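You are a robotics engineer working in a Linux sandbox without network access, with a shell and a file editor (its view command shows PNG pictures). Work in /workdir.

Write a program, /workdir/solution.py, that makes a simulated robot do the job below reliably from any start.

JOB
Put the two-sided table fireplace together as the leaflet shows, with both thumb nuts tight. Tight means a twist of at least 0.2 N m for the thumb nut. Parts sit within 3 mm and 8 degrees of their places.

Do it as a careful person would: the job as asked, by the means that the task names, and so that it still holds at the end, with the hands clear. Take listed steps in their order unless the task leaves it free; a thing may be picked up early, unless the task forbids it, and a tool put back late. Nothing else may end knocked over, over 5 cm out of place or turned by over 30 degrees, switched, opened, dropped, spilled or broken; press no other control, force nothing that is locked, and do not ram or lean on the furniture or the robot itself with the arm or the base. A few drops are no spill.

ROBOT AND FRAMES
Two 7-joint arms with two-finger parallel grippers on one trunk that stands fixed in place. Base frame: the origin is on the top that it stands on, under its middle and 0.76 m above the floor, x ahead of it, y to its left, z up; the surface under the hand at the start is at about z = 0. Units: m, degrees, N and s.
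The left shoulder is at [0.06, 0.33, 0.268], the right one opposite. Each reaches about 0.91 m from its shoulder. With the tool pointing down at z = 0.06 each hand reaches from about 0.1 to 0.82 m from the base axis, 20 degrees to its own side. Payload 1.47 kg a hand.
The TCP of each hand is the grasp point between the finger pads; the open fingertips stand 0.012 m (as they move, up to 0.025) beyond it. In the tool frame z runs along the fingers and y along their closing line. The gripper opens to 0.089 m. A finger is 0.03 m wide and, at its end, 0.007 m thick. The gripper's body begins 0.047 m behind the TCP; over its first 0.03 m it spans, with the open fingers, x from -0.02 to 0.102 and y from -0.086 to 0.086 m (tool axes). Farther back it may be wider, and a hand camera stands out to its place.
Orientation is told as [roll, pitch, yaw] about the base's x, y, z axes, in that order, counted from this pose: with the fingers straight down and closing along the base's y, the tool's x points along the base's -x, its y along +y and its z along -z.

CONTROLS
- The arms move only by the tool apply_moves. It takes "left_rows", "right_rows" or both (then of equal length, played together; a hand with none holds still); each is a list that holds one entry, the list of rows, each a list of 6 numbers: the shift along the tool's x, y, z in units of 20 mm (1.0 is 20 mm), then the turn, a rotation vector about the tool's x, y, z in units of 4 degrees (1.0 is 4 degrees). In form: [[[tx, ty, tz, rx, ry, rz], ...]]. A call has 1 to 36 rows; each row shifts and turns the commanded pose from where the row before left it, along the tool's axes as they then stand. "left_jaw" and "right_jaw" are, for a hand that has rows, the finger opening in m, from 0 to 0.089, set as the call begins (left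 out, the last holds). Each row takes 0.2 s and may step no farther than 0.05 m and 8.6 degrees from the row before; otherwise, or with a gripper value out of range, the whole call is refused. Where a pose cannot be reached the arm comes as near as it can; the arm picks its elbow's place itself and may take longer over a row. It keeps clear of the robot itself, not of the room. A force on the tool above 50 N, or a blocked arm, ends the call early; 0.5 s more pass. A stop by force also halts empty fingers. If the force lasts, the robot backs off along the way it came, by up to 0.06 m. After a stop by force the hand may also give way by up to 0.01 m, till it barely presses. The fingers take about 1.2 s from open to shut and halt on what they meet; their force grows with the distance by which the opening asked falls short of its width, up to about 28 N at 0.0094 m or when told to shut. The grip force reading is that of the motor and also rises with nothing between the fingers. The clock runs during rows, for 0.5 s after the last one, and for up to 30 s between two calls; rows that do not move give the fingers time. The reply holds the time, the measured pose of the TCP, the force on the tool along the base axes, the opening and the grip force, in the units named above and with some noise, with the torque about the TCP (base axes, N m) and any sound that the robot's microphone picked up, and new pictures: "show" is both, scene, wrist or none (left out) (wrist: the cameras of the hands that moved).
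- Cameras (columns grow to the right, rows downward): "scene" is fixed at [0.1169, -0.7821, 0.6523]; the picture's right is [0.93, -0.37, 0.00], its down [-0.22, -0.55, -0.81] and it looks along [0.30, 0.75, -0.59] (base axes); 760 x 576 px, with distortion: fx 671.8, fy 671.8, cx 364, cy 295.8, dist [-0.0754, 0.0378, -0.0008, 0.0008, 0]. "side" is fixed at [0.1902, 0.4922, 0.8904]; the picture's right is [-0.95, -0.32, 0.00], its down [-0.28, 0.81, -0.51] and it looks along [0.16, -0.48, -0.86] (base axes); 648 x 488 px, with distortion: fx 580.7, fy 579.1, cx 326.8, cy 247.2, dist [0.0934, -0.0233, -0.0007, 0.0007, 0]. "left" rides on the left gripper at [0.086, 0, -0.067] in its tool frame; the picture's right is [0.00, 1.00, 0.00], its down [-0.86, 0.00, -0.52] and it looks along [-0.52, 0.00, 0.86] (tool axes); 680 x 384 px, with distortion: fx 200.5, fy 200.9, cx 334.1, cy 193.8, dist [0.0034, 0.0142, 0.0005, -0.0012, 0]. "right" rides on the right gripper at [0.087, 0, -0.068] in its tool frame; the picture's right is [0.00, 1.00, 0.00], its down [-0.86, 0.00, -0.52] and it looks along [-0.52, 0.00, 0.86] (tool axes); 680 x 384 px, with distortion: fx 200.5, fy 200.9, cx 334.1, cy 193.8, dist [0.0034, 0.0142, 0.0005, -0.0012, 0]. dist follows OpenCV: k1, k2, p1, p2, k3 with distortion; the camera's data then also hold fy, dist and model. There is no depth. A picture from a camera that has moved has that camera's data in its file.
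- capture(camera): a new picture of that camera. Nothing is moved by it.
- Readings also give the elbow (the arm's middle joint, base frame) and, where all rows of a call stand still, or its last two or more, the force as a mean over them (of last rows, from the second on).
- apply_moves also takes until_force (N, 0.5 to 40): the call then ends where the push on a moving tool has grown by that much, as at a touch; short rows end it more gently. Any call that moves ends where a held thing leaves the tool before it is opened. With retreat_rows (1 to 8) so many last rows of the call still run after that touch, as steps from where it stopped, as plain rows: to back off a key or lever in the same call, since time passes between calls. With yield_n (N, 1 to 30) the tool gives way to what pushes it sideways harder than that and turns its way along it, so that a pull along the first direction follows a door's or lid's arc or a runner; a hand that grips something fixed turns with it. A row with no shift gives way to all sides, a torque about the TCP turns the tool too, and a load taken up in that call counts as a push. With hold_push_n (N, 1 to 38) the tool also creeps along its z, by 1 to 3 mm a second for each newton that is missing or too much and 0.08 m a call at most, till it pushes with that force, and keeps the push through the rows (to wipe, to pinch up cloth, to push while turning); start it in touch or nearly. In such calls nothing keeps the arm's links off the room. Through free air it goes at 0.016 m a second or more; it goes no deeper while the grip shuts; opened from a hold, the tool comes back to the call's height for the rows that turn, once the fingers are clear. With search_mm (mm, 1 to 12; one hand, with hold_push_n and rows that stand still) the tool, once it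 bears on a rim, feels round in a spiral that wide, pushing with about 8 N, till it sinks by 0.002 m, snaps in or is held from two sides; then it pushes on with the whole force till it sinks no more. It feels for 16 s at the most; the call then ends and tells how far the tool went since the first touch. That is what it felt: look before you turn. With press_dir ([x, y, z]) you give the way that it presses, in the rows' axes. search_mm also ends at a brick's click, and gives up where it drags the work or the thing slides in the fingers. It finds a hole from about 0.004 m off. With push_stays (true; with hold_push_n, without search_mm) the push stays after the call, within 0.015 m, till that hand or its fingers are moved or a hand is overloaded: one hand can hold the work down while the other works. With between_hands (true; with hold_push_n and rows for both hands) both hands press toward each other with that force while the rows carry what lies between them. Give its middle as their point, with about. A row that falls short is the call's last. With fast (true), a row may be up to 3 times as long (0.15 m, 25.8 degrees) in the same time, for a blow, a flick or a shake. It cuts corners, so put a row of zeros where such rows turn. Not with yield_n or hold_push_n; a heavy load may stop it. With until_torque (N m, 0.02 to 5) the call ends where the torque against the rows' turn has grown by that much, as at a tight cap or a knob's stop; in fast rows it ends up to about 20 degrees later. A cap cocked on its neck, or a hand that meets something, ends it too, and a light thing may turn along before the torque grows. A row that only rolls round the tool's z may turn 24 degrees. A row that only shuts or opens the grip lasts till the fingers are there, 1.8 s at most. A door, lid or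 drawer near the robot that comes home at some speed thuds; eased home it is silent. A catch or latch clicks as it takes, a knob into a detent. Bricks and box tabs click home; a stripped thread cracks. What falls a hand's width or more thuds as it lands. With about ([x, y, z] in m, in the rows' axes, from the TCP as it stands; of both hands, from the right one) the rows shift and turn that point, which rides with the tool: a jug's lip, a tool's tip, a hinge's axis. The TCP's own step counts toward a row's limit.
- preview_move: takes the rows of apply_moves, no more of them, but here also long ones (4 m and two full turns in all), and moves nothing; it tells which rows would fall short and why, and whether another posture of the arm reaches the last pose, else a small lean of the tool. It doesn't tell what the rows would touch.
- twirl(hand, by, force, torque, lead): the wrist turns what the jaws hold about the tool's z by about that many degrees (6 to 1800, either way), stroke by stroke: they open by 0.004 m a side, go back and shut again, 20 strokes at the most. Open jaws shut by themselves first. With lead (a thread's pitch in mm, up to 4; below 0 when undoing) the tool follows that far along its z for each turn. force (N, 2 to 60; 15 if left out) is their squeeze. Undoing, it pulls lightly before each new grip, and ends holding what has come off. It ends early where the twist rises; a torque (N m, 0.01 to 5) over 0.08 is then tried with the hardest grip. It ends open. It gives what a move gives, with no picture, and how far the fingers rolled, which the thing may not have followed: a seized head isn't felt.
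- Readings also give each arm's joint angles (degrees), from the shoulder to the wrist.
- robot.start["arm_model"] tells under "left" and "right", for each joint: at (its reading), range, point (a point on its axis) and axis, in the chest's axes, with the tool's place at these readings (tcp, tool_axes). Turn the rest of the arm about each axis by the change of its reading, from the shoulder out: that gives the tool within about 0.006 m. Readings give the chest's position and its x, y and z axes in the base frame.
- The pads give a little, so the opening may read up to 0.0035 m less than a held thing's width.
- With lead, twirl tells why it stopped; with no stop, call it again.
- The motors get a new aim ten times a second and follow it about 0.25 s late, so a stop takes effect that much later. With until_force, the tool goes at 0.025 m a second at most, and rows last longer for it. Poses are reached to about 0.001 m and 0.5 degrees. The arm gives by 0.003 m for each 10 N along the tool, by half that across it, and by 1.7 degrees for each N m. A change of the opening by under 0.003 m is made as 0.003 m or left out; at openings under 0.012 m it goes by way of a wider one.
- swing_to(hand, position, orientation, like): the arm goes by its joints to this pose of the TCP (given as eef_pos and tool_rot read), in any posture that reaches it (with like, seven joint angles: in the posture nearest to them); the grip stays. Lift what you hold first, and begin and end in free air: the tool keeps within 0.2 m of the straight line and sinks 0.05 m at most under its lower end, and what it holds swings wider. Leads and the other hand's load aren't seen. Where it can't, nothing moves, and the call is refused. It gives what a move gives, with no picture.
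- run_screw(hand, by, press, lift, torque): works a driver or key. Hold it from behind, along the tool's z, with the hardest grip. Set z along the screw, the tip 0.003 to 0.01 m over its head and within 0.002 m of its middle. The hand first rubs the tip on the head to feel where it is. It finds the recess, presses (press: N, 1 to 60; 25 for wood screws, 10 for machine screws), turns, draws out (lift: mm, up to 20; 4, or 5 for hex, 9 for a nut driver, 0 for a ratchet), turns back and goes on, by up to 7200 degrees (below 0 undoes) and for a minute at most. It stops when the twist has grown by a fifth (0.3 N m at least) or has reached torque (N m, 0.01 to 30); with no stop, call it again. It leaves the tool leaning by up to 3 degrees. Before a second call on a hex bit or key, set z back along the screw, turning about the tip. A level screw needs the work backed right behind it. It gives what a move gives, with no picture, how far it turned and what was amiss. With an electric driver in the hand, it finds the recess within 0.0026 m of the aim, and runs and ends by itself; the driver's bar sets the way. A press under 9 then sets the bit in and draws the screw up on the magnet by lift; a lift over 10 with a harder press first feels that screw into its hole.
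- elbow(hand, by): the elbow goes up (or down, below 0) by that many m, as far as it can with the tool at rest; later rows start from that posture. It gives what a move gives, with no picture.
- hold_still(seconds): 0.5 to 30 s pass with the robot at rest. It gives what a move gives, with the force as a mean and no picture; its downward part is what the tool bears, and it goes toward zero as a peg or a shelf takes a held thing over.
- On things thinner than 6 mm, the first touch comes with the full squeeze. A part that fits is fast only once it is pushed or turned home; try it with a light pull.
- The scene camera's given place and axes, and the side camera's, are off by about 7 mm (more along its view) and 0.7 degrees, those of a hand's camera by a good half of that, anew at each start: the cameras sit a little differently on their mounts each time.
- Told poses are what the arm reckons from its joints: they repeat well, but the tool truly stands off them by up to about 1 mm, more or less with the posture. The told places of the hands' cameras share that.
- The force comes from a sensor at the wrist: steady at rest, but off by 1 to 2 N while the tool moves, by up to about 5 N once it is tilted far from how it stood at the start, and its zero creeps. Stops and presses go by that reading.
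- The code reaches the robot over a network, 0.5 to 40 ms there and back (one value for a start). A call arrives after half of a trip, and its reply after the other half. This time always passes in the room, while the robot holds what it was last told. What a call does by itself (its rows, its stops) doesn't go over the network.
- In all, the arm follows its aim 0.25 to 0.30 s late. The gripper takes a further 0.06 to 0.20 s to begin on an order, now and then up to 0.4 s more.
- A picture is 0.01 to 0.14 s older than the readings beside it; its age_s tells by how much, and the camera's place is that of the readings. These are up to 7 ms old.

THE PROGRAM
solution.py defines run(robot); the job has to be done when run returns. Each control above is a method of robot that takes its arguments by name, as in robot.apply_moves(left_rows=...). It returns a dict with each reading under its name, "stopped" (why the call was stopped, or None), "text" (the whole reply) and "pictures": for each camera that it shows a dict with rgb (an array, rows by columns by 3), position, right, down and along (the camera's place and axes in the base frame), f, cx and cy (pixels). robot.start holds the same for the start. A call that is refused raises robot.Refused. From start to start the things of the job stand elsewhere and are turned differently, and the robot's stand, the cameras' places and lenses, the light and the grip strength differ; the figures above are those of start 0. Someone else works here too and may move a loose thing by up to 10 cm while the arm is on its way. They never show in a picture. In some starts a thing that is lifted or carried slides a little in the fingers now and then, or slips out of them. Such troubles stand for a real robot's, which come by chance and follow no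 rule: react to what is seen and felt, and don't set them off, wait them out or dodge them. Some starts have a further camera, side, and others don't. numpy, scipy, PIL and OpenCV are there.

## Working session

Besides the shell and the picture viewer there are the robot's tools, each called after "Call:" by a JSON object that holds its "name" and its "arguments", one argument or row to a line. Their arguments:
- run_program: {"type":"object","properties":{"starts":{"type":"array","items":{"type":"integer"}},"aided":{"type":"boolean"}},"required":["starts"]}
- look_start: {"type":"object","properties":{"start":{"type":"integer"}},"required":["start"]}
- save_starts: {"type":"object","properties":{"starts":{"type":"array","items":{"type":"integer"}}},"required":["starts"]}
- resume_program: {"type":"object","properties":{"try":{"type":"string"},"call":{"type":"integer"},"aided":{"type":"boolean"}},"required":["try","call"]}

Start 0 reads:
t: 0.0
left_eef_pos: [0.3927, 0.2451, 0.3068]
left_tool_rot: [0.0, 0.0, 0.1]
left_ft_force: [0.0, 0.0, 0.0]
left_moment: [0.0, 0.0, 0.0]
left_grip_width: 0.0888
left_grasp_force: 0.0
left_joint angles: [35.6, -27.9, -16.9, 129.1, -8.0, 77.9, -157.7]
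left_elbow: [-0.007, 0.396, 0.5499]
right_eef_pos: [0.373, -0.122, 0.3073]
right_tool_rot: [0.0, 0.0, -0.2]
right_ft_force: [0.0, 0.0, 0.0]
right_moment: [0.0, 0.0, 0.0]
right_grip_width: 0.0888
right_grasp_force: 0.1
right_joint angles: [52.0, -21.0, -15.4, 123.9, -5.6, 76.4, -141.0]
right_elbow: [0.0361, -0.3842, 0.5599]
chest position: [0.0, 0.0, 0.2679]
chest axes: [[1.0, 0.0, 0.0], [0.0, 1.0, 0.0], [0.0, 0.0, 1.0]]
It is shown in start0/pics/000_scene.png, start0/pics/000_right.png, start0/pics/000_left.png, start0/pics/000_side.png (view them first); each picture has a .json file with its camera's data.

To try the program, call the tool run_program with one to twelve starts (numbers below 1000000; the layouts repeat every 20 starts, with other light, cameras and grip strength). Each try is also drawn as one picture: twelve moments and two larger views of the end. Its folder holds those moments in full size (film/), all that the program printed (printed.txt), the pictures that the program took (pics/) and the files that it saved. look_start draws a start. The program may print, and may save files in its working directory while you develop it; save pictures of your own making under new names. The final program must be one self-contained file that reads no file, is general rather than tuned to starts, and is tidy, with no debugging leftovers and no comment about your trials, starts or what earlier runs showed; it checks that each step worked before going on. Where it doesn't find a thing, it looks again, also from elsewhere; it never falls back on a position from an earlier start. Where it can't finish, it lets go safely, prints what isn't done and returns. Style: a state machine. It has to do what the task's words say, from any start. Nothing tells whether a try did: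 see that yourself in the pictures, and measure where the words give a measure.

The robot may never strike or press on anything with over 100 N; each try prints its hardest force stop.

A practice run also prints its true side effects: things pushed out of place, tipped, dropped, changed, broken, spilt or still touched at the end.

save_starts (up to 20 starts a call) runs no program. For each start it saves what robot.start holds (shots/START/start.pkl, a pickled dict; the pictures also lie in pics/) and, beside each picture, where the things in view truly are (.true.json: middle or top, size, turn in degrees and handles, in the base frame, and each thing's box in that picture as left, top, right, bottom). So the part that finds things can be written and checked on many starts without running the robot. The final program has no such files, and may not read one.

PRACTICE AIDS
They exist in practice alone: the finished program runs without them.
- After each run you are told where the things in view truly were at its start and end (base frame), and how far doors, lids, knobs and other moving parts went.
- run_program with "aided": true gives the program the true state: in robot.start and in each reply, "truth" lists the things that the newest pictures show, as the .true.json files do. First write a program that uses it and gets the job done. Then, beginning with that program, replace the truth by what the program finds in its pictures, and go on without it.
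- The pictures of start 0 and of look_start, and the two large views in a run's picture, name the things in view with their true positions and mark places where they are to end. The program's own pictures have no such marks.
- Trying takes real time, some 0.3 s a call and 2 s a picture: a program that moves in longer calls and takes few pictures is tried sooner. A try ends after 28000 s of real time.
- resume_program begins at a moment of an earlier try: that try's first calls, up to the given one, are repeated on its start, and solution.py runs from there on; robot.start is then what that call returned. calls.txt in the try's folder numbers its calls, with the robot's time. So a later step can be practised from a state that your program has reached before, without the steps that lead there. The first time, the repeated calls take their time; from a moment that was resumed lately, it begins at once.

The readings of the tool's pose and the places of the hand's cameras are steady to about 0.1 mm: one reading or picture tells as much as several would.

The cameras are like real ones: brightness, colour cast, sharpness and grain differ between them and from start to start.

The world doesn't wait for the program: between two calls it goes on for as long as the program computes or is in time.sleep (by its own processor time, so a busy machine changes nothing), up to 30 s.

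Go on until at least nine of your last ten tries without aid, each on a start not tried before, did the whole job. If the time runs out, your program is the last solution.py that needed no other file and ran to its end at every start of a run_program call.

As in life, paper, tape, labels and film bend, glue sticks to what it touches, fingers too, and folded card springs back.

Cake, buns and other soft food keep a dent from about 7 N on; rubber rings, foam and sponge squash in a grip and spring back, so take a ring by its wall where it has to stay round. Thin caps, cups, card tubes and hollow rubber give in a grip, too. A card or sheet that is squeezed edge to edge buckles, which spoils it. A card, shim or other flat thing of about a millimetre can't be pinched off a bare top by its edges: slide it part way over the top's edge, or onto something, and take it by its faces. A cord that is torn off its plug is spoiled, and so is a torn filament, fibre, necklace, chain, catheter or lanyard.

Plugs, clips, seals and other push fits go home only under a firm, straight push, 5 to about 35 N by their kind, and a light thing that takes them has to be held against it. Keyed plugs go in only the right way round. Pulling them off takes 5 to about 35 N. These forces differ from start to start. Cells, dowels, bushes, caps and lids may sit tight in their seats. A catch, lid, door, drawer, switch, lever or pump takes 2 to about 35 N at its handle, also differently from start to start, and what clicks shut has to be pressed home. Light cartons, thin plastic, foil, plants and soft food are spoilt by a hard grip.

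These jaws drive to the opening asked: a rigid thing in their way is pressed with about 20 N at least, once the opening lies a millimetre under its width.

```bash
cd /workdir; ls -laR . | head -60; nproc; free -g; python3 -c "import cv2, numpy, scipy; print(cv2.__version__, numpy.__version__, scipy.__version__)"; cat start0/pics/*.json
```

```text
.:
total 16
drwxr-xr-x  4 agent agent 4096 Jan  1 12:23 .
drwxr-xr-x 22 root  root  4096 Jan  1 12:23 ..
drwxr-xr-x  2 agent agent 4096 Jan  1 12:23 pics
drwxr-xr-x  3 agent agent 4096 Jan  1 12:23 start0

./pics:
total 8
drwxr-xr-x 2 agent agent 4096 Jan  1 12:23 .
drwxr-xr-x 4 agent agent 4096 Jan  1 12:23 ..

./start0:
total 12
drwxr-xr-x 3 agent agent 4096 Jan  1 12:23 .
drwxr-xr-x 4 agent agent 4096 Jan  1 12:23 ..
drwxr-xr-x 2 agent agent 4096 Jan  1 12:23 pics

./start0/pics:
total 1884
drwxr-xr-x 2 agent agent   4096 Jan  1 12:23 .
drwxr-xr-x 3 agent agent   4096 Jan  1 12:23 ..
-rw-r--r-- 1 agent agent    269 Jan  1  1970 000_left.json
-rw-r--r-- 1 agent agent 401199 Jan  1  1970 000_left.png
-rw-r--r-- 1 agent agent    274 Jan  1  1970 000_right.json
-rw-r--r-- 1 agent agent 416288 Jan  1  1970 000_right.png
-rw-r--r-- 1 agent agent    278 Jan  1  1970 000_scene.json
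-rw-r--r-- 1 agent agent 571569 Jan  1  1970 000_scene.png
-rw-r--r-- 1 agent agent    277 Jan  1  1970 000_side.json
-rw-r--r-- 1 agent agent 510133 Jan  1  1970 000_side.png
2
               total        used        free      shared  buff/cache   available
Mem:               3           0           3           0           0           3
Swap:              0           0           0
4.12.0 2.3.5 1.16.1
{"position": [0.3069, 0.2452, 0.375], "right": [-0.0005, 1.0, 0.0011], "down": [0.856, -0.0001, 0.517], "along": [0.517, 0.0012, -0.856], "f": 200.5, "cx": 334.1, "cy": 193.8, "fy": 200.9, "dist": [0.0034, 0.0142, 0.0005, -0.0012, 0], "model": "radial", "age_s": 0.054}{"position": [0.2863, -0.1228, 0.3748], "right": [0.0031, 1.0, 0.0005], "down": [0.8564, -0.0029, 0.5165], "along": [0.5165, -0.0012, -0.8564], "f": 200.5, "cx": 334.1, "cy": 193.8, "fy": 200.9, "dist": [0.0034, 0.0142, 0.0005, -0.0012, 0], "model": "radial", "age_s": 0.04}{"position": [0.1169, -0.7821, 0.6523], "right": [0.9291, -0.3699, 0.0], "down": [-0.2171, -0.5453, -0.8096], "along": [0.2995, 0.7522, -0.5869], "f": 671.8, "cx": 364.0, "cy": 295.8, "fy": 671.8, "dist": [-0.0754, 0.0378, -0.0008, 0.0008, 0], "model": "radial", "age_s": 0.038}{"position": [0.1902, 0.4922, 0.8904], "right": [-0.9463, -0.3233, 0.0], "down": [-0.2783, 0.8146, -0.509], "along": [0.1645, -0.4816, -0.8608], "f": 580.7, "cx": 326.8, "cy": 247.2, "fy": 579.1, "dist": [0.0934, -0.0233, -0.0007, 0.0007, 0], "model": "radial", "age_s": 0.039}
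```

View /workdir/start0/pics/000_scene.png

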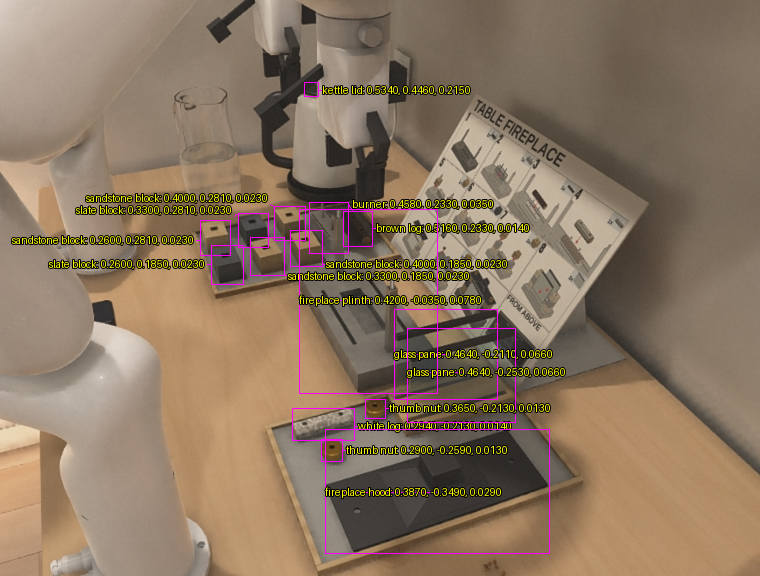

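View /workdir/start0/pics/000_right.png

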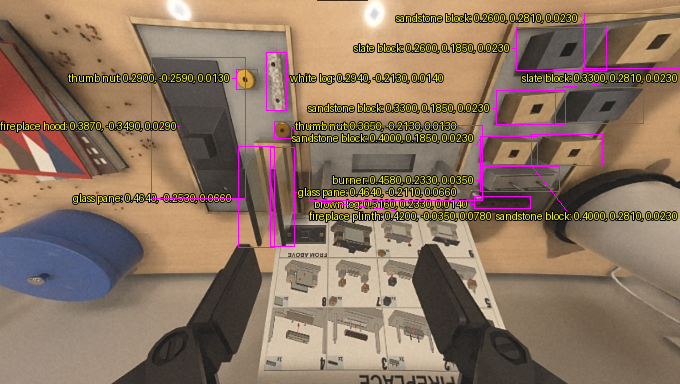

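View /workdir/start0/pics/000_left.png

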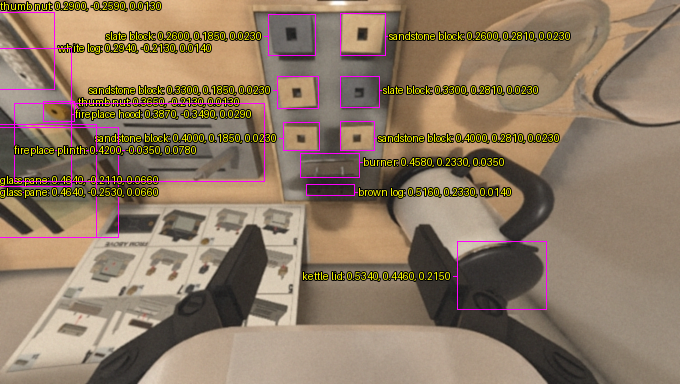

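View /workdir/start0/pics/000_side.png

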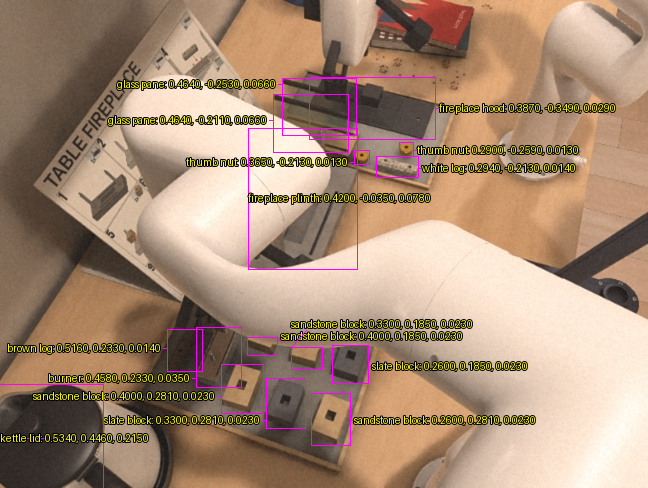

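Call:
{"name": "save_starts", "arguments": {
  "starts": [0,1,2,3,4,5,6,7,8,9,10,11,12,13,14,15,16,17,18,19]
}}

```text
shots/0: start.pkl, pics/000_scene.true.json, pics/000_right.true.json, pics/000_left.true.json, pics/000_side.true.json
shots/1: start.pkl, pics/000_scene.true.json, pics/000_right.true.json, pics/000_left.true.json, pics/000_side.true.json
shots/2: start.pkl, pics/000_scene.true.json, pics/000_right.true.json, pics/000_left.true.json, pics/000_side.true.json
shots/3: start.pkl, pics/000_scene.true.json, pics/000_right.true.json, pics/000_left.true.json, pics/000_side.true.json
shots/4: start.pkl, pics/000_scene.true.json, pics/000_right.true.json, pics/000_left.true.json, pics/000_side.true.json
shots/5: start.pkl, pics/000_scene.true.json, pics/000_right.true.json, pics/000_left.true.json, pics/000_side.true.json
shots/6: start.pkl, pics/000_scene.true.json, pics/000_right.true.json, pics/000_left.true.json, pics/000_side.true.json
shots/7: start.pkl, pics/000_scene.true.json, pics/000_right.true.json, pics/000_left.true.json, pics/000_side.true.json
shots/8: start.pkl, pics/000_scene.true.json, pics/000_right.true.json, pics/000_left.true.json, pics/000_side.true.json
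shots/9: start.pkl, pics/000_scene.true.json, pics/000_right.true.json, pics/000_left.true.json, pics/000_side.true.json
shots/10: start.pkl, pics/000_scene.true.json, pics/000_right.true.json, pics/000_left.true.json, pics/000_side.true.json
shots/11: start.pkl, pics/000_scene.true.json, pics/000_right.true.json, pics/000_left.true.json, pics/000_side.true.json
shots/12: start.pkl, pics/000_scene.true.json, pics/000_right.true.json, pics/000_left.true.json, pics/000_side.true.json
shots/13: start.pkl, pics/000_scene.true.json, pics/000_right.true.json, pics/000_left.true.json, pics/000_side.true.json
shots/14: start.pkl, pics/000_scene.true.json, pics/000_right.true.json, pics/000_left.true.json, pics/000_side.true.json
shots/15: start.pkl, pics/000_scene.true.json, pics/000_right.true.json, pics/000_left.true.json, pics/000_side.true.json
shots/16: start.pkl, pics/000_scene.true.json, pics/000_right.true.json, pics/000_left.true.json, pics/000_side.true.json
shots/17: start.pkl, pics/000_scene.true.json, pics/000_right.true.json, pics/000_left.true.json, pics/000_side.true.json
shots/18: start.pkl, pics/000_scene.true.json, pics/000_right.true.json, pics/000_left.true.json, pics/000_side.true.json
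shots/19: start.pkl, pics/000_scene.true.json, pics/000_right.true.json, pics/000_left.true.json, pics/000_side.true.json
```

```bash
cd /workdir; ls shots/0 shots/0/pics; cat shots/0/pics/000_scene.true.json; python3 -c "
import pickle
s=pickle.load(open('shots/0/start.pkl','rb'))
for k,v in s.items():
    if k=='pictures':
        for c,p in v.items(): print(c,{a:(b.shape if hasattr(b,'shape') and a=='rgb' else b) for a,b in p.items()})
    else: print(k,':',v)
"
```

```text
shots/0:
pics
start.pkl

shots/0/pics:
000_left.json
000_left.png
000_left.true.json
000_right.json
000_right.png
000_right.true.json
000_scene.json
000_scene.png
000_scene.true.json
000_side.json
000_side.png
000_side.true.json
{"time_s": 0.0, "things": [{"name": "burner", "centre": [0.458, 0.233, 0.035], "size": [0.11, 0.034, 0.06], "yaw": -88.0, "tilt": 0, "foot_top_z": [0.005, 0.065], "box": [309, 202, 348, 253]}, {"name": "brown log", "centre": [0.516, 0.233, 0.014], "size": [0.1, 0.02, 0.018], "yaw": -92.0, "tilt": 0, "foot_top_z": [0.005, 0.023], "box": [343, 211, 372, 246]}, {"name": "white log", "centre": [0.294, -0.213, 0.014], "size": [0.076, 0.02, 0.018], "yaw": -1.0, "tilt": 0, "foot_top_z": [0.005, 0.023], "box": [292, 408, 354, 440]}, {"name": "sandstone block", "centre": [0.26, 0.281, 0.023], "size": [0.04, 0.056, 0.036], "yaw": -2.0, "tilt": 0, "foot_top_z": [0.005, 0.041], "box": [200, 220, 230, 255]}, {"name": "sandstone block", "centre": [0.4, 0.185, 0.023], "size": [0.04, 0.056, 0.036], "yaw": -1.0, "tilt": 0, "foot_top_z": [0.005, 0.041], "box": [290, 230, 322, 266]}, {"name": "slate block", "centre": [0.26, 0.185, 0.023], "size": [0.04, 0.056, 0.036], "yaw": 0.0, "tilt": 0, "foot_top_z": [0.005, 0.041], "box": [211, 245, 243, 284]}, {"name": "slate block", "centre": [0.33,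 0.281, 0.023], "size": [0.04, 0.056, 0.036], "yaw": 1.0, "tilt": 0, "foot_top_z": [0.005, 0.041], "box": [238, 213, 268, 247]}, {"name": "sandstone block", "centre": [0.4, 0.281, 0.023], "size": [0.04, 0.056, 0.036], "yaw": 2.0, "tilt": 0, "foot_top_z": [0.005, 0.041], "box": [274, 206, 305, 240]}, {"name": "sandstone block", "centre": [0.33, 0.185, 0.023], "size": [0.04, 0.056, 0.036], "yaw": 3.0, "tilt": 0, "foot_top_z": [0.005, 0.041], "box": [250, 237, 284, 275]}, {"name": "glass pane", "centre": [0.464, -0.211, 0.066], "size": [0.14, 0.006, 0.121], "yaw": -1.0, "tilt": 2, "foot_top_z": [0.005, 0.126], "box": [394, 309, 497, 399]}, {"name": "glass pane", "centre": [0.464, -0.253, 0.066], "size": [0.14, 0.006, 0.121], "yaw": -1.0, "tilt": 2, "foot_top_z": [0.005, 0.126], "box": [407, 328, 515, 422]}, {"name": "fireplace hood", "centre": [0.387, -0.349, 0.029], "size": [0.244, 0.094, 0.048], "yaw": -1.0, "tilt": 0, "foot_top_z": [0.005, 0.053], "box": [325, 429, 549, 553]}, {"name": "thumb nut", "centre": [0.29, -0.259, 0.013], "size": [0.026, 0.026, 0.016], "yaw": 3.0, "tilt": 0, "foot_top_z": [0.005, 0.021], "box": [321, 439, 342, 461]}, {"name": "thumb nut", "centre": [0.365, -0.213, 0.013], "size": [0.026, 0.026, 0.016], "yaw": -73.0, "tilt": 0, "foot_top_z": [0.005, 0.021], "box": [365, 399, 385, 418]}, {"name": "kettle lid", "centre": [0.534, 0.446, 0.215], "handles": [[0.55, 0.442, 0.238]], "moves": "turns", "axis": [-0.26, -0.97, 0.0], "pivot": [0.478, 0.461, 0.215], "now": -0.0, "shut_open": [0.0, 82.0], "box": [304, 82, 318, 96]}, {"name": "fireplace plinth", "centre": [0.42, -0.035, 0.078], "size": [0.26, 0.12, 0.155], "yaw": -90.0, "tilt": 0, "foot_top_z": [0.0, 0.155], "box": [299, 209, 437, 393]}]}stopped : None
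text : t: 0.0
left_eef_pos: [0.3927, 0.2451, 0.3068]
left_tool_rot: [0.0, 0.0, 0.1]
left_ft_force: [0.0, 0.0, 0.0]
left_moment: [0.0, 0.0, 0.0]
left_grip_width: 0.0888
left_grasp_force: 0.0
left_joint angles: [35.6, -27.9, -16.9, 129.1, -8.0, 77.9, -157.7]
left_elbow: [-0.007, 0.396, 0.5499]
right_eef_pos: [0.373, -0.122, 0.3073]
right_tool_rot: [0.0, 0.0, -0.2]
right_ft_force: [0.0, 0.0, 0.0]
right_moment: [0.0, 0.0, 0.0]
right_grip_width: 0.0888
right_grasp_force: 0.1
right_joint angles: [52.0, -21.0, -15.4, 123.9, -5.6, 76.4, -141.0]
right_elbow: [0.0361, -0.3842, 0.5599]
chest position: [0.0, 0.0, 0.2679]
chest axes: [[1.0, 0.0, 0.0], [0.0, 1.0, 0.0], [0.0, 0.0, 1.0]]
t : 0.0
left_eef_pos : [0.3927, 0.2451, 0.3068]
left_tool_rot : [0.0, 0.0, 0.1]
left_ft_force : [0.0, 0.0, 0.0]
left_moment : [0.0, 0.0, 0.0]
left_grip_width : 0.0888
left_grasp_force : 0.0
left_joint angles : [35.6, -27.9, -16.9, 129.1, -8.0, 77.9, -157.7]
left_elbow : [-0.007, 0.396, 0.5499]
right_eef_pos : [0.373, -0.122, 0.3073]
right_tool_rot : [0.0, 0.0, -0.2]
right_ft_force : [0.0, 0.0, 0.0]
right_moment : [0.0, 0.0, 0.0]
right_grip_width : 0.0888
right_grasp_force : 0.1
right_joint angles : [52.0, -21.0, -15.4, 123.9, -5.6, 76.4, -141.0]
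right_elbow : [0.0361, -0.3842, 0.5599]
chest position : [0.0, 0.0, 0.2679]
chest axes : [[1.0, 0.0, 0.0], [0.0, 1.0, 0.0], [0.0, 0.0, 1.0]]
scene {'position': array([ 0.1169, -0.7821,  0.6523]), 'right': array([ 0.9291, -0.3699,  0.    ]), 'down': array([-0.2171, -0.5453, -0.8096]), 'along': array([ 0.2995,  0.7522, -0.5869]), 'f': 671.8, 'cx': 364.0, 'cy': 295.8, 'fy': 671.8, 'dist': array([-0.0754,  0.0378, -0.0008,  0.0008,  0.    ]), 'model': 'radial', 'age_s': 0.038, 'rgb': (576, 760, 3)}
right {'position': array([ 0.2863, -0.1228,  0.3748]), 'right': array([3.1e-03, 1.0e+00, 5.0e-04]), 'down': array([ 0.8564, -0.0029,  0.5165]), 'along': array([ 0.5165, -0.0012, -0.8564]), 'f': 200.5, 'cx': 334.1, 'cy': 193.8, 'fy': 200.9, 'dist': array([ 0.0034,  0.0142,  0.0005, -0.0012,  0.    ]), 'model': 'radial', 'age_s': 0.04, 'rgb': (384, 680, 3)}
left {'position': array([0.3069, 0.2452, 0.375 ]), 'right': array([-5.0e-04,  1.0e+00,  1.1e-03]), 'down': array([ 8.56e-01, -1.00e-04,  5.17e-01]), 'along': array([ 0.517 ,  0.0012, -0.856 ]), 'f': 200.5, 'cx': 334.1, 'cy': 193.8, 'fy': 200.9, 'dist': array([ 0.0034,  0.0142,  0.0005, -0.0012,  0.    ]), 'model': 'radial', 'age_s': 0.054, 'rgb': (384, 680, 3)}
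side {'position': array([0.1902, 0.4922, 0.8904]), 'right': array([-0.9463, -0.3233,  0.    ]), 'down': array([-0.2783,  0.8146, -0.509 ]), 'along': array([ 0.1645, -0.4816, -0.8608]), 'f': 580.7, 'cx': 326.8, 'cy': 247.2, 'fy': 579.1, 'dist': array([ 0.0934, -0.0233, -0.0007,  0.0007,  0.    ]), 'model': 'radial', 'age_s': 0.039, 'rgb': (488, 648, 3)}
arm_model : {'left': {'at': [35.56, -27.95, -16.92, 129.12, -8.05, 77.9, -157.72], 'range': [[-175.0, 175.0], [-116.0, 118.0], [-175.0, 175.0], [-3.0, 181.0], [-175.0, 175.0], [-95.0, 178.0], [-175.0, 175.0]], 'point': [[0.06, 0.33, 0.0], [0.06, 0.33, 0.0], [-0.0517, 0.4099, 0.2589], [-0.0067, 0.3965, 0.2824], [0.3223, 0.2738, 0.2857], [0.3223, 0.2738, 0.2857], [0.3927, 0.2451, 0.1887]], 'axis': [[0.0, 0.0, -1.0], [0.5816, 0.8135, 0.0], [0.3812, -0.2725, -0.8834], [0.3472, 0.9278, -0.1364], [-0.9053, 0.3696, 0.2095], [0.378, 0.9258, 0.0005], [-0.0003, -0.0004, 1.0]], 'slides': [False, False, False, False, False, False, False], 'tcp': [0.3927, 0.2452, 0.0389], 'tool_axes': [[-1.0, -0.0011, -0.0003], [-0.0011, 1.0, 0.0004], [0.0003, 0.0004, -1.0]]}, 'right': {'at': [51.97, -20.97, -15.44, 123.95, -5.63, 76.42, -141.01], 'range': [[-175.0, 175.0], [-116.0, 118.0], [-175.0, 175.0], [-3.0, 181.0], [-175.0, 175.0], [-95.0, 178.0], [-175.0, 175.0]], 'point': [[0.06, -0.33, 0.0], [0.06, -0.33, 0.0], [-0.0046, -0.4126, 0.2736], [0.0355, -0.384, 0.2917], [0.3137, -0.1698, 0.2861], [0.3137, -0.1698, 0.2861], [0.3729, -0.1222, 0.1891]], 'axis': [[0.0, 0.0, 1.0], [-0.7877, 0.6161, 0.0], [-0.2205, -0.2819, 0.9338], [-0.6061, 0.7897, 0.0953], [0.7571, 0.6095, -0.2353], [-0.6271, 0.7789, -0.0001], [-0.0003, -0.0004, -1.0]], 'slides': [False, False, False, False, False, False, False], 'tcp': [0.3729, -0.1222, 0.0393], 'tool_axes': [[-1.0,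 0.0027, 0.0003], [0.0027, 1.0, -0.0004], [-0.0003, -0.0004, -1.0]]}}
```

```bash
cd /workdir; mkdir -p v; cat > mont.py <<'E'
import cv2, numpy as np, sys
def mont(files, cols, out, scale=1.0, labels=None):
    ims=[cv2.imread(f) if isinstance(f,str) else f for f in files]
    h=max(i.shape[0] for i in ims); w=max(i.shape[1] for i in ims)
    rows=(len(ims)+cols-1)//cols
    M=np.zeros((rows*h,cols*w,3),np.uint8)
    for k,i in enumerate(ims):
        i=i.copy()
        if labels: cv2.putText(i,str(labels[k]),(5,22),0,0.8,(0,255,255),2)
        M[k//cols*h:k//cols*h+i.shape[0],k%cols*w:k%cols*w+i.shape[1]]=i
    if scale!=1: M=cv2.resize(M,None,fx=scale,fy=scale,interpolation=cv2.INTER_AREA if scale<1 else cv2.INTER_CUBIC)
    cv2.imwrite(out,M)
E
python3 -c "
from mont import *
mont(['shots/%d/pics/000_scene.png'%i for i in range(20)],5,'v/a.png',0.5,list(range(20)))
im=cv2.imread('shots/0/pics/000_scene.png')
cv2.imwrite('v/b.png',cv2.resize(im[80:420,370:670],None,fx=4,fy=4,interpolation=cv2.INTER_CUBIC))
"
python3 - <<'E'
import json,pickle,glob
for i in range(20):
    s=pickle.load(open(f'shots/{i}/start.pkl','rb'))
    T={}
    for f in glob.glob(f'shots/{i}/pics/*.true.json'):
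        for t in json.load(open(f))['things']:
            T[(t['name'],tuple(t['centre']))]=t
    print('==',i,{c:(p['rgb'].shape[:2],p['f']) for c,p in s['pictures'].items()},s['left_eef_pos'],s['right_eef_pos'])
    print('; '.join(f"{k[0].split()[0] if 'fire' not in k[0] else k[0].split()[1]} {k[1]} {T[k].get('yaw')}" for k in sorted(T))) if i<6 else None
    print('   ',sorted(set((k[0],tuple(T[k].get('size',[]))) for k in T))) if i<3 else None
E
```

```text
== 0 {'scene': ((576, 760), 671.8), 'right': ((384, 680), 200.5), 'left': ((384, 680), 200.5), 'side': ((488, 648), 580.7)} [0.3927, 0.2451, 0.3068] [0.373, -0.122, 0.3073]
brown (0.516, 0.233, 0.014) -92.0; burner (0.458, 0.233, 0.035) -88.0; hood (0.387, -0.349, 0.029) -1.0; plinth (0.42, -0.035, 0.078) -90.0; glass (0.464, -0.253, 0.066) -1.0; glass (0.464, -0.211, 0.066) -1.0; kettle (0.534, 0.446, 0.215) None; sandstone (0.26, 0.281, 0.023) -2.0; sandstone (0.33, 0.185, 0.023) 3.0; sandstone (0.4, 0.185, 0.023) -1.0; sandstone (0.4, 0.281, 0.023) 2.0; slate (0.26, 0.185, 0.023) 0.0; slate (0.33, 0.281, 0.023) 1.0; thumb (0.29, -0.259, 0.013) 3.0; thumb (0.365, -0.213, 0.013) -73.0; white (0.294, -0.213, 0.014) -1.0
    [('brown log', (0.1, 0.02, 0.018)), ('burner', (0.11, 0.034, 0.06)), ('fireplace hood', (0.244, 0.094, 0.048)), ('fireplace plinth', (0.26, 0.12, 0.155)), ('glass pane', (0.14, 0.006, 0.121)), ('kettle lid', ()), ('sandstone block', (0.04, 0.056, 0.036)), ('slate block', (0.04, 0.056, 0.036)), ('thumb nut', (0.026, 0.026, 0.016)), ('white log', (0.076, 0.02, 0.018))]
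== 1 {'scene': ((576, 760), 641.8), 'right': ((384, 680), 200.5), 'left': ((384, 680), 200.5), 'side': ((488, 648), 539.4)} [0.351, 0.1731, 0.3257] [0.3684, -0.133, 0.3378]
brown (0.449, 0.174, 0.014) -93.0; burner (0.391, 0.175, 0.035) -89.0; hood (0.34, -0.405, 0.029) 0.0; plinth (0.37, -0.085, 0.078) -90.0; glass (0.415, -0.307, 0.066) 0.0; glass (0.415, -0.265, 0.066) 0.0; kettle (0.484, 0.396, 0.215) None; sandstone (0.194, 0.225, 0.023) -3.0; sandstone (0.263, 0.128, 0.023) 2.0; sandstone (0.333, 0.127, 0.023) -2.0; sandstone (0.334, 0.223, 0.023) 1.0; slate (0.194, 0.152, 0.023) 4.0; slate (0.264, 0.205, 0.023) -151.0; thumb (0.258, -0.296, 0.013) 1.0; thumb (0.3, -0.307, 0.013) 175.0; white (0.169, -0.232, 0.009) 39.0
    [('brown log', (0.1, 0.02, 0.018)), ('burner', (0.11, 0.034, 0.06)), ('fireplace hood', (0.244, 0.094, 0.048)), ('fireplace plinth', (0.26, 0.12, 0.155)), ('glass pane', (0.14, 0.006, 0.121)), ('kettle lid', ()), ('sandstone block', (0.04, 0.056, 0.036)), ('slate block', (0.04, 0.056, 0.036)), ('thumb nut', (0.026, 0.026, 0.016)), ('white log', (0.076, 0.02, 0.018))]
== 2 {'scene': ((576, 760), 731.0), 'right': ((384, 680), 200.5), 'left': ((384, 680), 200.5), 'side': ((488, 648), 582.8)} [0.3872, 0.2521, 0.294] [0.372, -0.1224, 0.3019]
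brown (0.461, 0.225, 0.014) -93.0; burner (0.403, 0.226, 0.035) -89.0; hood (0.34, -0.355, 0.029) 0.0; plinth (0.37, -0.035, 0.078) -90.0; glass (0.415, -0.258, 0.066) 0.0; glass (0.415, -0.216, 0.066) 0.0; kettle (0.484, 0.446, 0.215) None; sandstone (0.207, 0.279, 0.023) -3.0; sandstone (0.274, 0.181, 0.023) 2.0; sandstone (0.343, 0.205, 0.023) 86.0; sandstone (0.347, 0.276, 0.023) 1.0; slate (0.204, 0.183, 0.023) -1.0; slate (0.277, 0.277, 0.023) 0.0; thumb (0.203, -0.279, 0.013) 112.0; thumb (0.278, -0.257, 0.013) -97.0; white (0.245, -0.22, 0.014) 0.0
    [('brown log', (0.1, 0.02, 0.018)), ('burner', (0.11, 0.034, 0.06)), ('fireplace hood', (0.244, 0.094, 0.048)), ('fireplace plinth', (0.26, 0.12, 0.155)), ('glass pane', (0.14, 0.006, 0.121)), ('kettle lid', ()), ('sandstone block', (0.04, 0.056, 0.036)), ('slate block', (0.04, 0.056, 0.036)), ('thumb nut', (0.026, 0.026, 0.016)), ('white log', (0.076, 0.02, 0.018))]
== 3 {'scene': ((576, 760), 621.4), 'right': ((384, 680), 200.5), 'left': ((384, 680), 200.5), 'side': ((488, 648), 595.1)} [0.4088, 0.215, 0.2927] [0.3692, -0.1299, 0.3147]
brown (0.516, 0.183, 0.014) -92.0; burner (0.458, 0.183, 0.035) -88.0; hood (0.39, -0.405, 0.029) 0.0; parts (0.39, 0.183, 0.006) -90.0; glass (0.465, -0.307, 0.066) 0.0; glass (0.465, -0.265, 0.066) 0.0; kettle (0.534, 0.396, 0.215) None; sandstone (0.26, 0.231, 0.023) -2.0; sandstone (0.329, 0.115, 0.023) -41.0; sandstone (0.4, 0.135, 0.023) -1.0; sandstone (0.4, 0.231, 0.023) 2.0; slate (0.26, 0.135, 0.023) 0.0; slate (0.33, 0.231, 0.023) 1.0; thumb (0.291, -0.329, 0.013) -80.0; thumb (0.357, -0.315, 0.013) 84.0; white (0.295, -0.27, 0.014) 0.0
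== 4 {'scene': ((576, 760), 692.6), 'right': ((384, 680), 200.5), 'left': ((384, 680), 200.5), 'side': ((488, 648), 633.5)} [0.413, 0.2083, 0.2939] [0.4458, -0.1242, 0.2848]
brown (0.466, 0.233, 0.014) -92.0; burner (0.406, 0.253, 0.035) 91.0; hood (0.34, -0.355, 0.029) 0.0; glass (0.415, -0.258, 0.066) 0.0; glass (0.415, -0.216, 0.066) 0.0; kettle (0.484, 0.446, 0.215) None; leaflet (0.609, -0.018, 0.133) -91.0; sandstone (0.21, 0.281, 0.023) -2.0; sandstone (0.281, 0.197, 0.023) 0.0; sandstone (0.35, 0.185, 0.023) -1.0; sandstone (0.35, 0.281, 0.023) 2.0; slate (0.21, 0.185, 0.023) 0.0; slate (0.28, 0.281, 0.023) 1.0; thumb (0.212, -0.269, 0.013) 90.0; thumb (0.282, -0.269, 0.013) 90.0; white (0.245, -0.22, 0.014) 0.0
== 5 {'scene': ((576, 760), 659.2), 'right': ((384, 680), 200.5), 'left': ((384, 680), 200.5), 'side': ((488, 648), 645.1)} [0.3692, 0.1287, 0.3572] [0.3533, -0.1688, 0.3421]
brown (0.477, 0.173, 0.014) -92.0; burner (0.422, 0.191, 0.035) 79.0; hood (0.39, -0.405, 0.029) 0.0; plinth (0.42, -0.085, 0.078) -90.0; glass (0.465, -0.308, 0.066) 0.0; glass (0.465, -0.266, 0.066) 0.0; kettle (0.534, 0.396, 0.215) None; sandstone (0.221, 0.223, 0.023) -2.0; sandstone (0.293, 0.145, 0.023) -101.0; sandstone (0.361, 0.126, 0.023) -1.0; sandstone (0.361, 0.222, 0.023) 2.0; slate (0.221, 0.127, 0.023) 0.0; slate (0.291, 0.222, 0.023) 1.0; thumb (0.262, -0.319, 0.013) 90.0; thumb (0.363, -0.315, 0.013) 154.0; white (0.295, -0.27, 0.014) 0.0
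== 6 {'scene': ((576, 760), 700.0), 'right': ((384, 680), 200.5), 'left': ((384, 680), 200.5), 'side': ((488, 648), 508.1)} [0.5079, 0.4277, 0.2878] [0.3839, -0.0761, 0.32]
== 7 {'scene': ((576, 760), 654.6), 'right': ((384, 680), 200.5), 'left': ((384, 680), 200.5), 'side': ((488, 648), 645.1)} [0.3871, 0.253, 0.3339] [0.3732, -0.119, 0.33]
== 8 {'scene': ((576, 760), 611.1), 'right': ((384, 680), 200.5), 'left': ((384, 680), 200.5), 'side': ((488, 648), 645.1)} [0.3606, 0.1518, 0.3385] [0.3488, -0.1794, 0.3296]
== 9 {'scene': ((576, 760), 731.0), 'right': ((384, 680), 200.5), 'left': ((384, 680), 200.5), 'side': ((488, 648), 604.0)} [0.3507, 0.1743, 0.3281] [0.4446, -0.1307, 0.2563]
== 10 {'scene': ((576, 760), 731.0), 'right': ((384, 680), 200.5), 'left': ((384, 680), 200.5), 'side': ((488, 648), 566.1)} [0.4465, 0.3848, 0.291] [0.4618, -0.0286, 0.2632]
== 11 {'scene': ((576, 760), 628.7), 'right': ((384, 680), 200.5), 'left': ((384, 680), 200.5), 'side': ((488, 648), 645.1)} [0.3694, 0.1309, 0.3503] [0.4066, -0.2212, 0.3039]
== 12 {'scene': ((576, 760), 570.7), 'right': ((384, 680), 200.5), 'left': ((384, 680), 200.5), 'side': ((488, 648), 645.1)} [0.3761, 0.1087, 0.348] [0.4375, -0.2412, 0.3092]
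== 13 {'scene': ((576, 760), 640.5), 'right': ((384, 680), 200.5), 'left': ((384, 680), 200.5), 'side': ((488, 648), 618.1)} [0.3835, 0.2592, 0.3437] [0.4496, -0.1094, 0.2691]
== 14 {'scene': ((576, 760), 731.0), 'right': ((384, 680), 200.5), 'left': ((384, 680), 200.5), 'side': ((488, 648), 645.1)} [0.4055, 0.2234, 0.3205] [0.3724, -0.1228, 0.3099]
== 15 {'scene': ((576, 760), 644.7), 'right': ((384, 680), 200.5), 'left': ((384, 680), 200.5), 'side': ((488, 648), 645.1)} [0.3853, 0.256, 0.3368] [0.4381, -0.1493, 0.2743]
== 16 {'scene': ((576, 760), 691.0), 'right': ((384, 680), 200.5), 'left': ((384, 680), 200.5), 'side': ((488, 648), 645.1)} [0.4084, 0.3224, 0.2575] [0.3841, -0.0761, 0.3607]
== 17 {'scene': ((576, 760), 731.0), 'right': ((384, 680), 200.5), 'left': ((384, 680), 200.5), 'side': ((488, 648), 645.1)} [0.4539, 0.2735, 0.2546] [0.3828, -0.0821, 0.3349]
== 18 {'scene': ((576, 760), 731.0), 'right': ((384, 680), 200.5), 'left': ((384, 680), 200.5), 'side': ((488, 648), 539.4)} [0.4093, 0.2171, 0.296] [0.359, -0.1565, 0.3343]
== 19 {'scene': ((576, 760), 731.0), 'right': ((384, 680), 200.5), 'left': ((384, 680), 200.5), 'side': ((488, 648), 645.1)} [0.4021, 0.2286, 0.2781] [0.441, -0.1404, 0.2922]
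```

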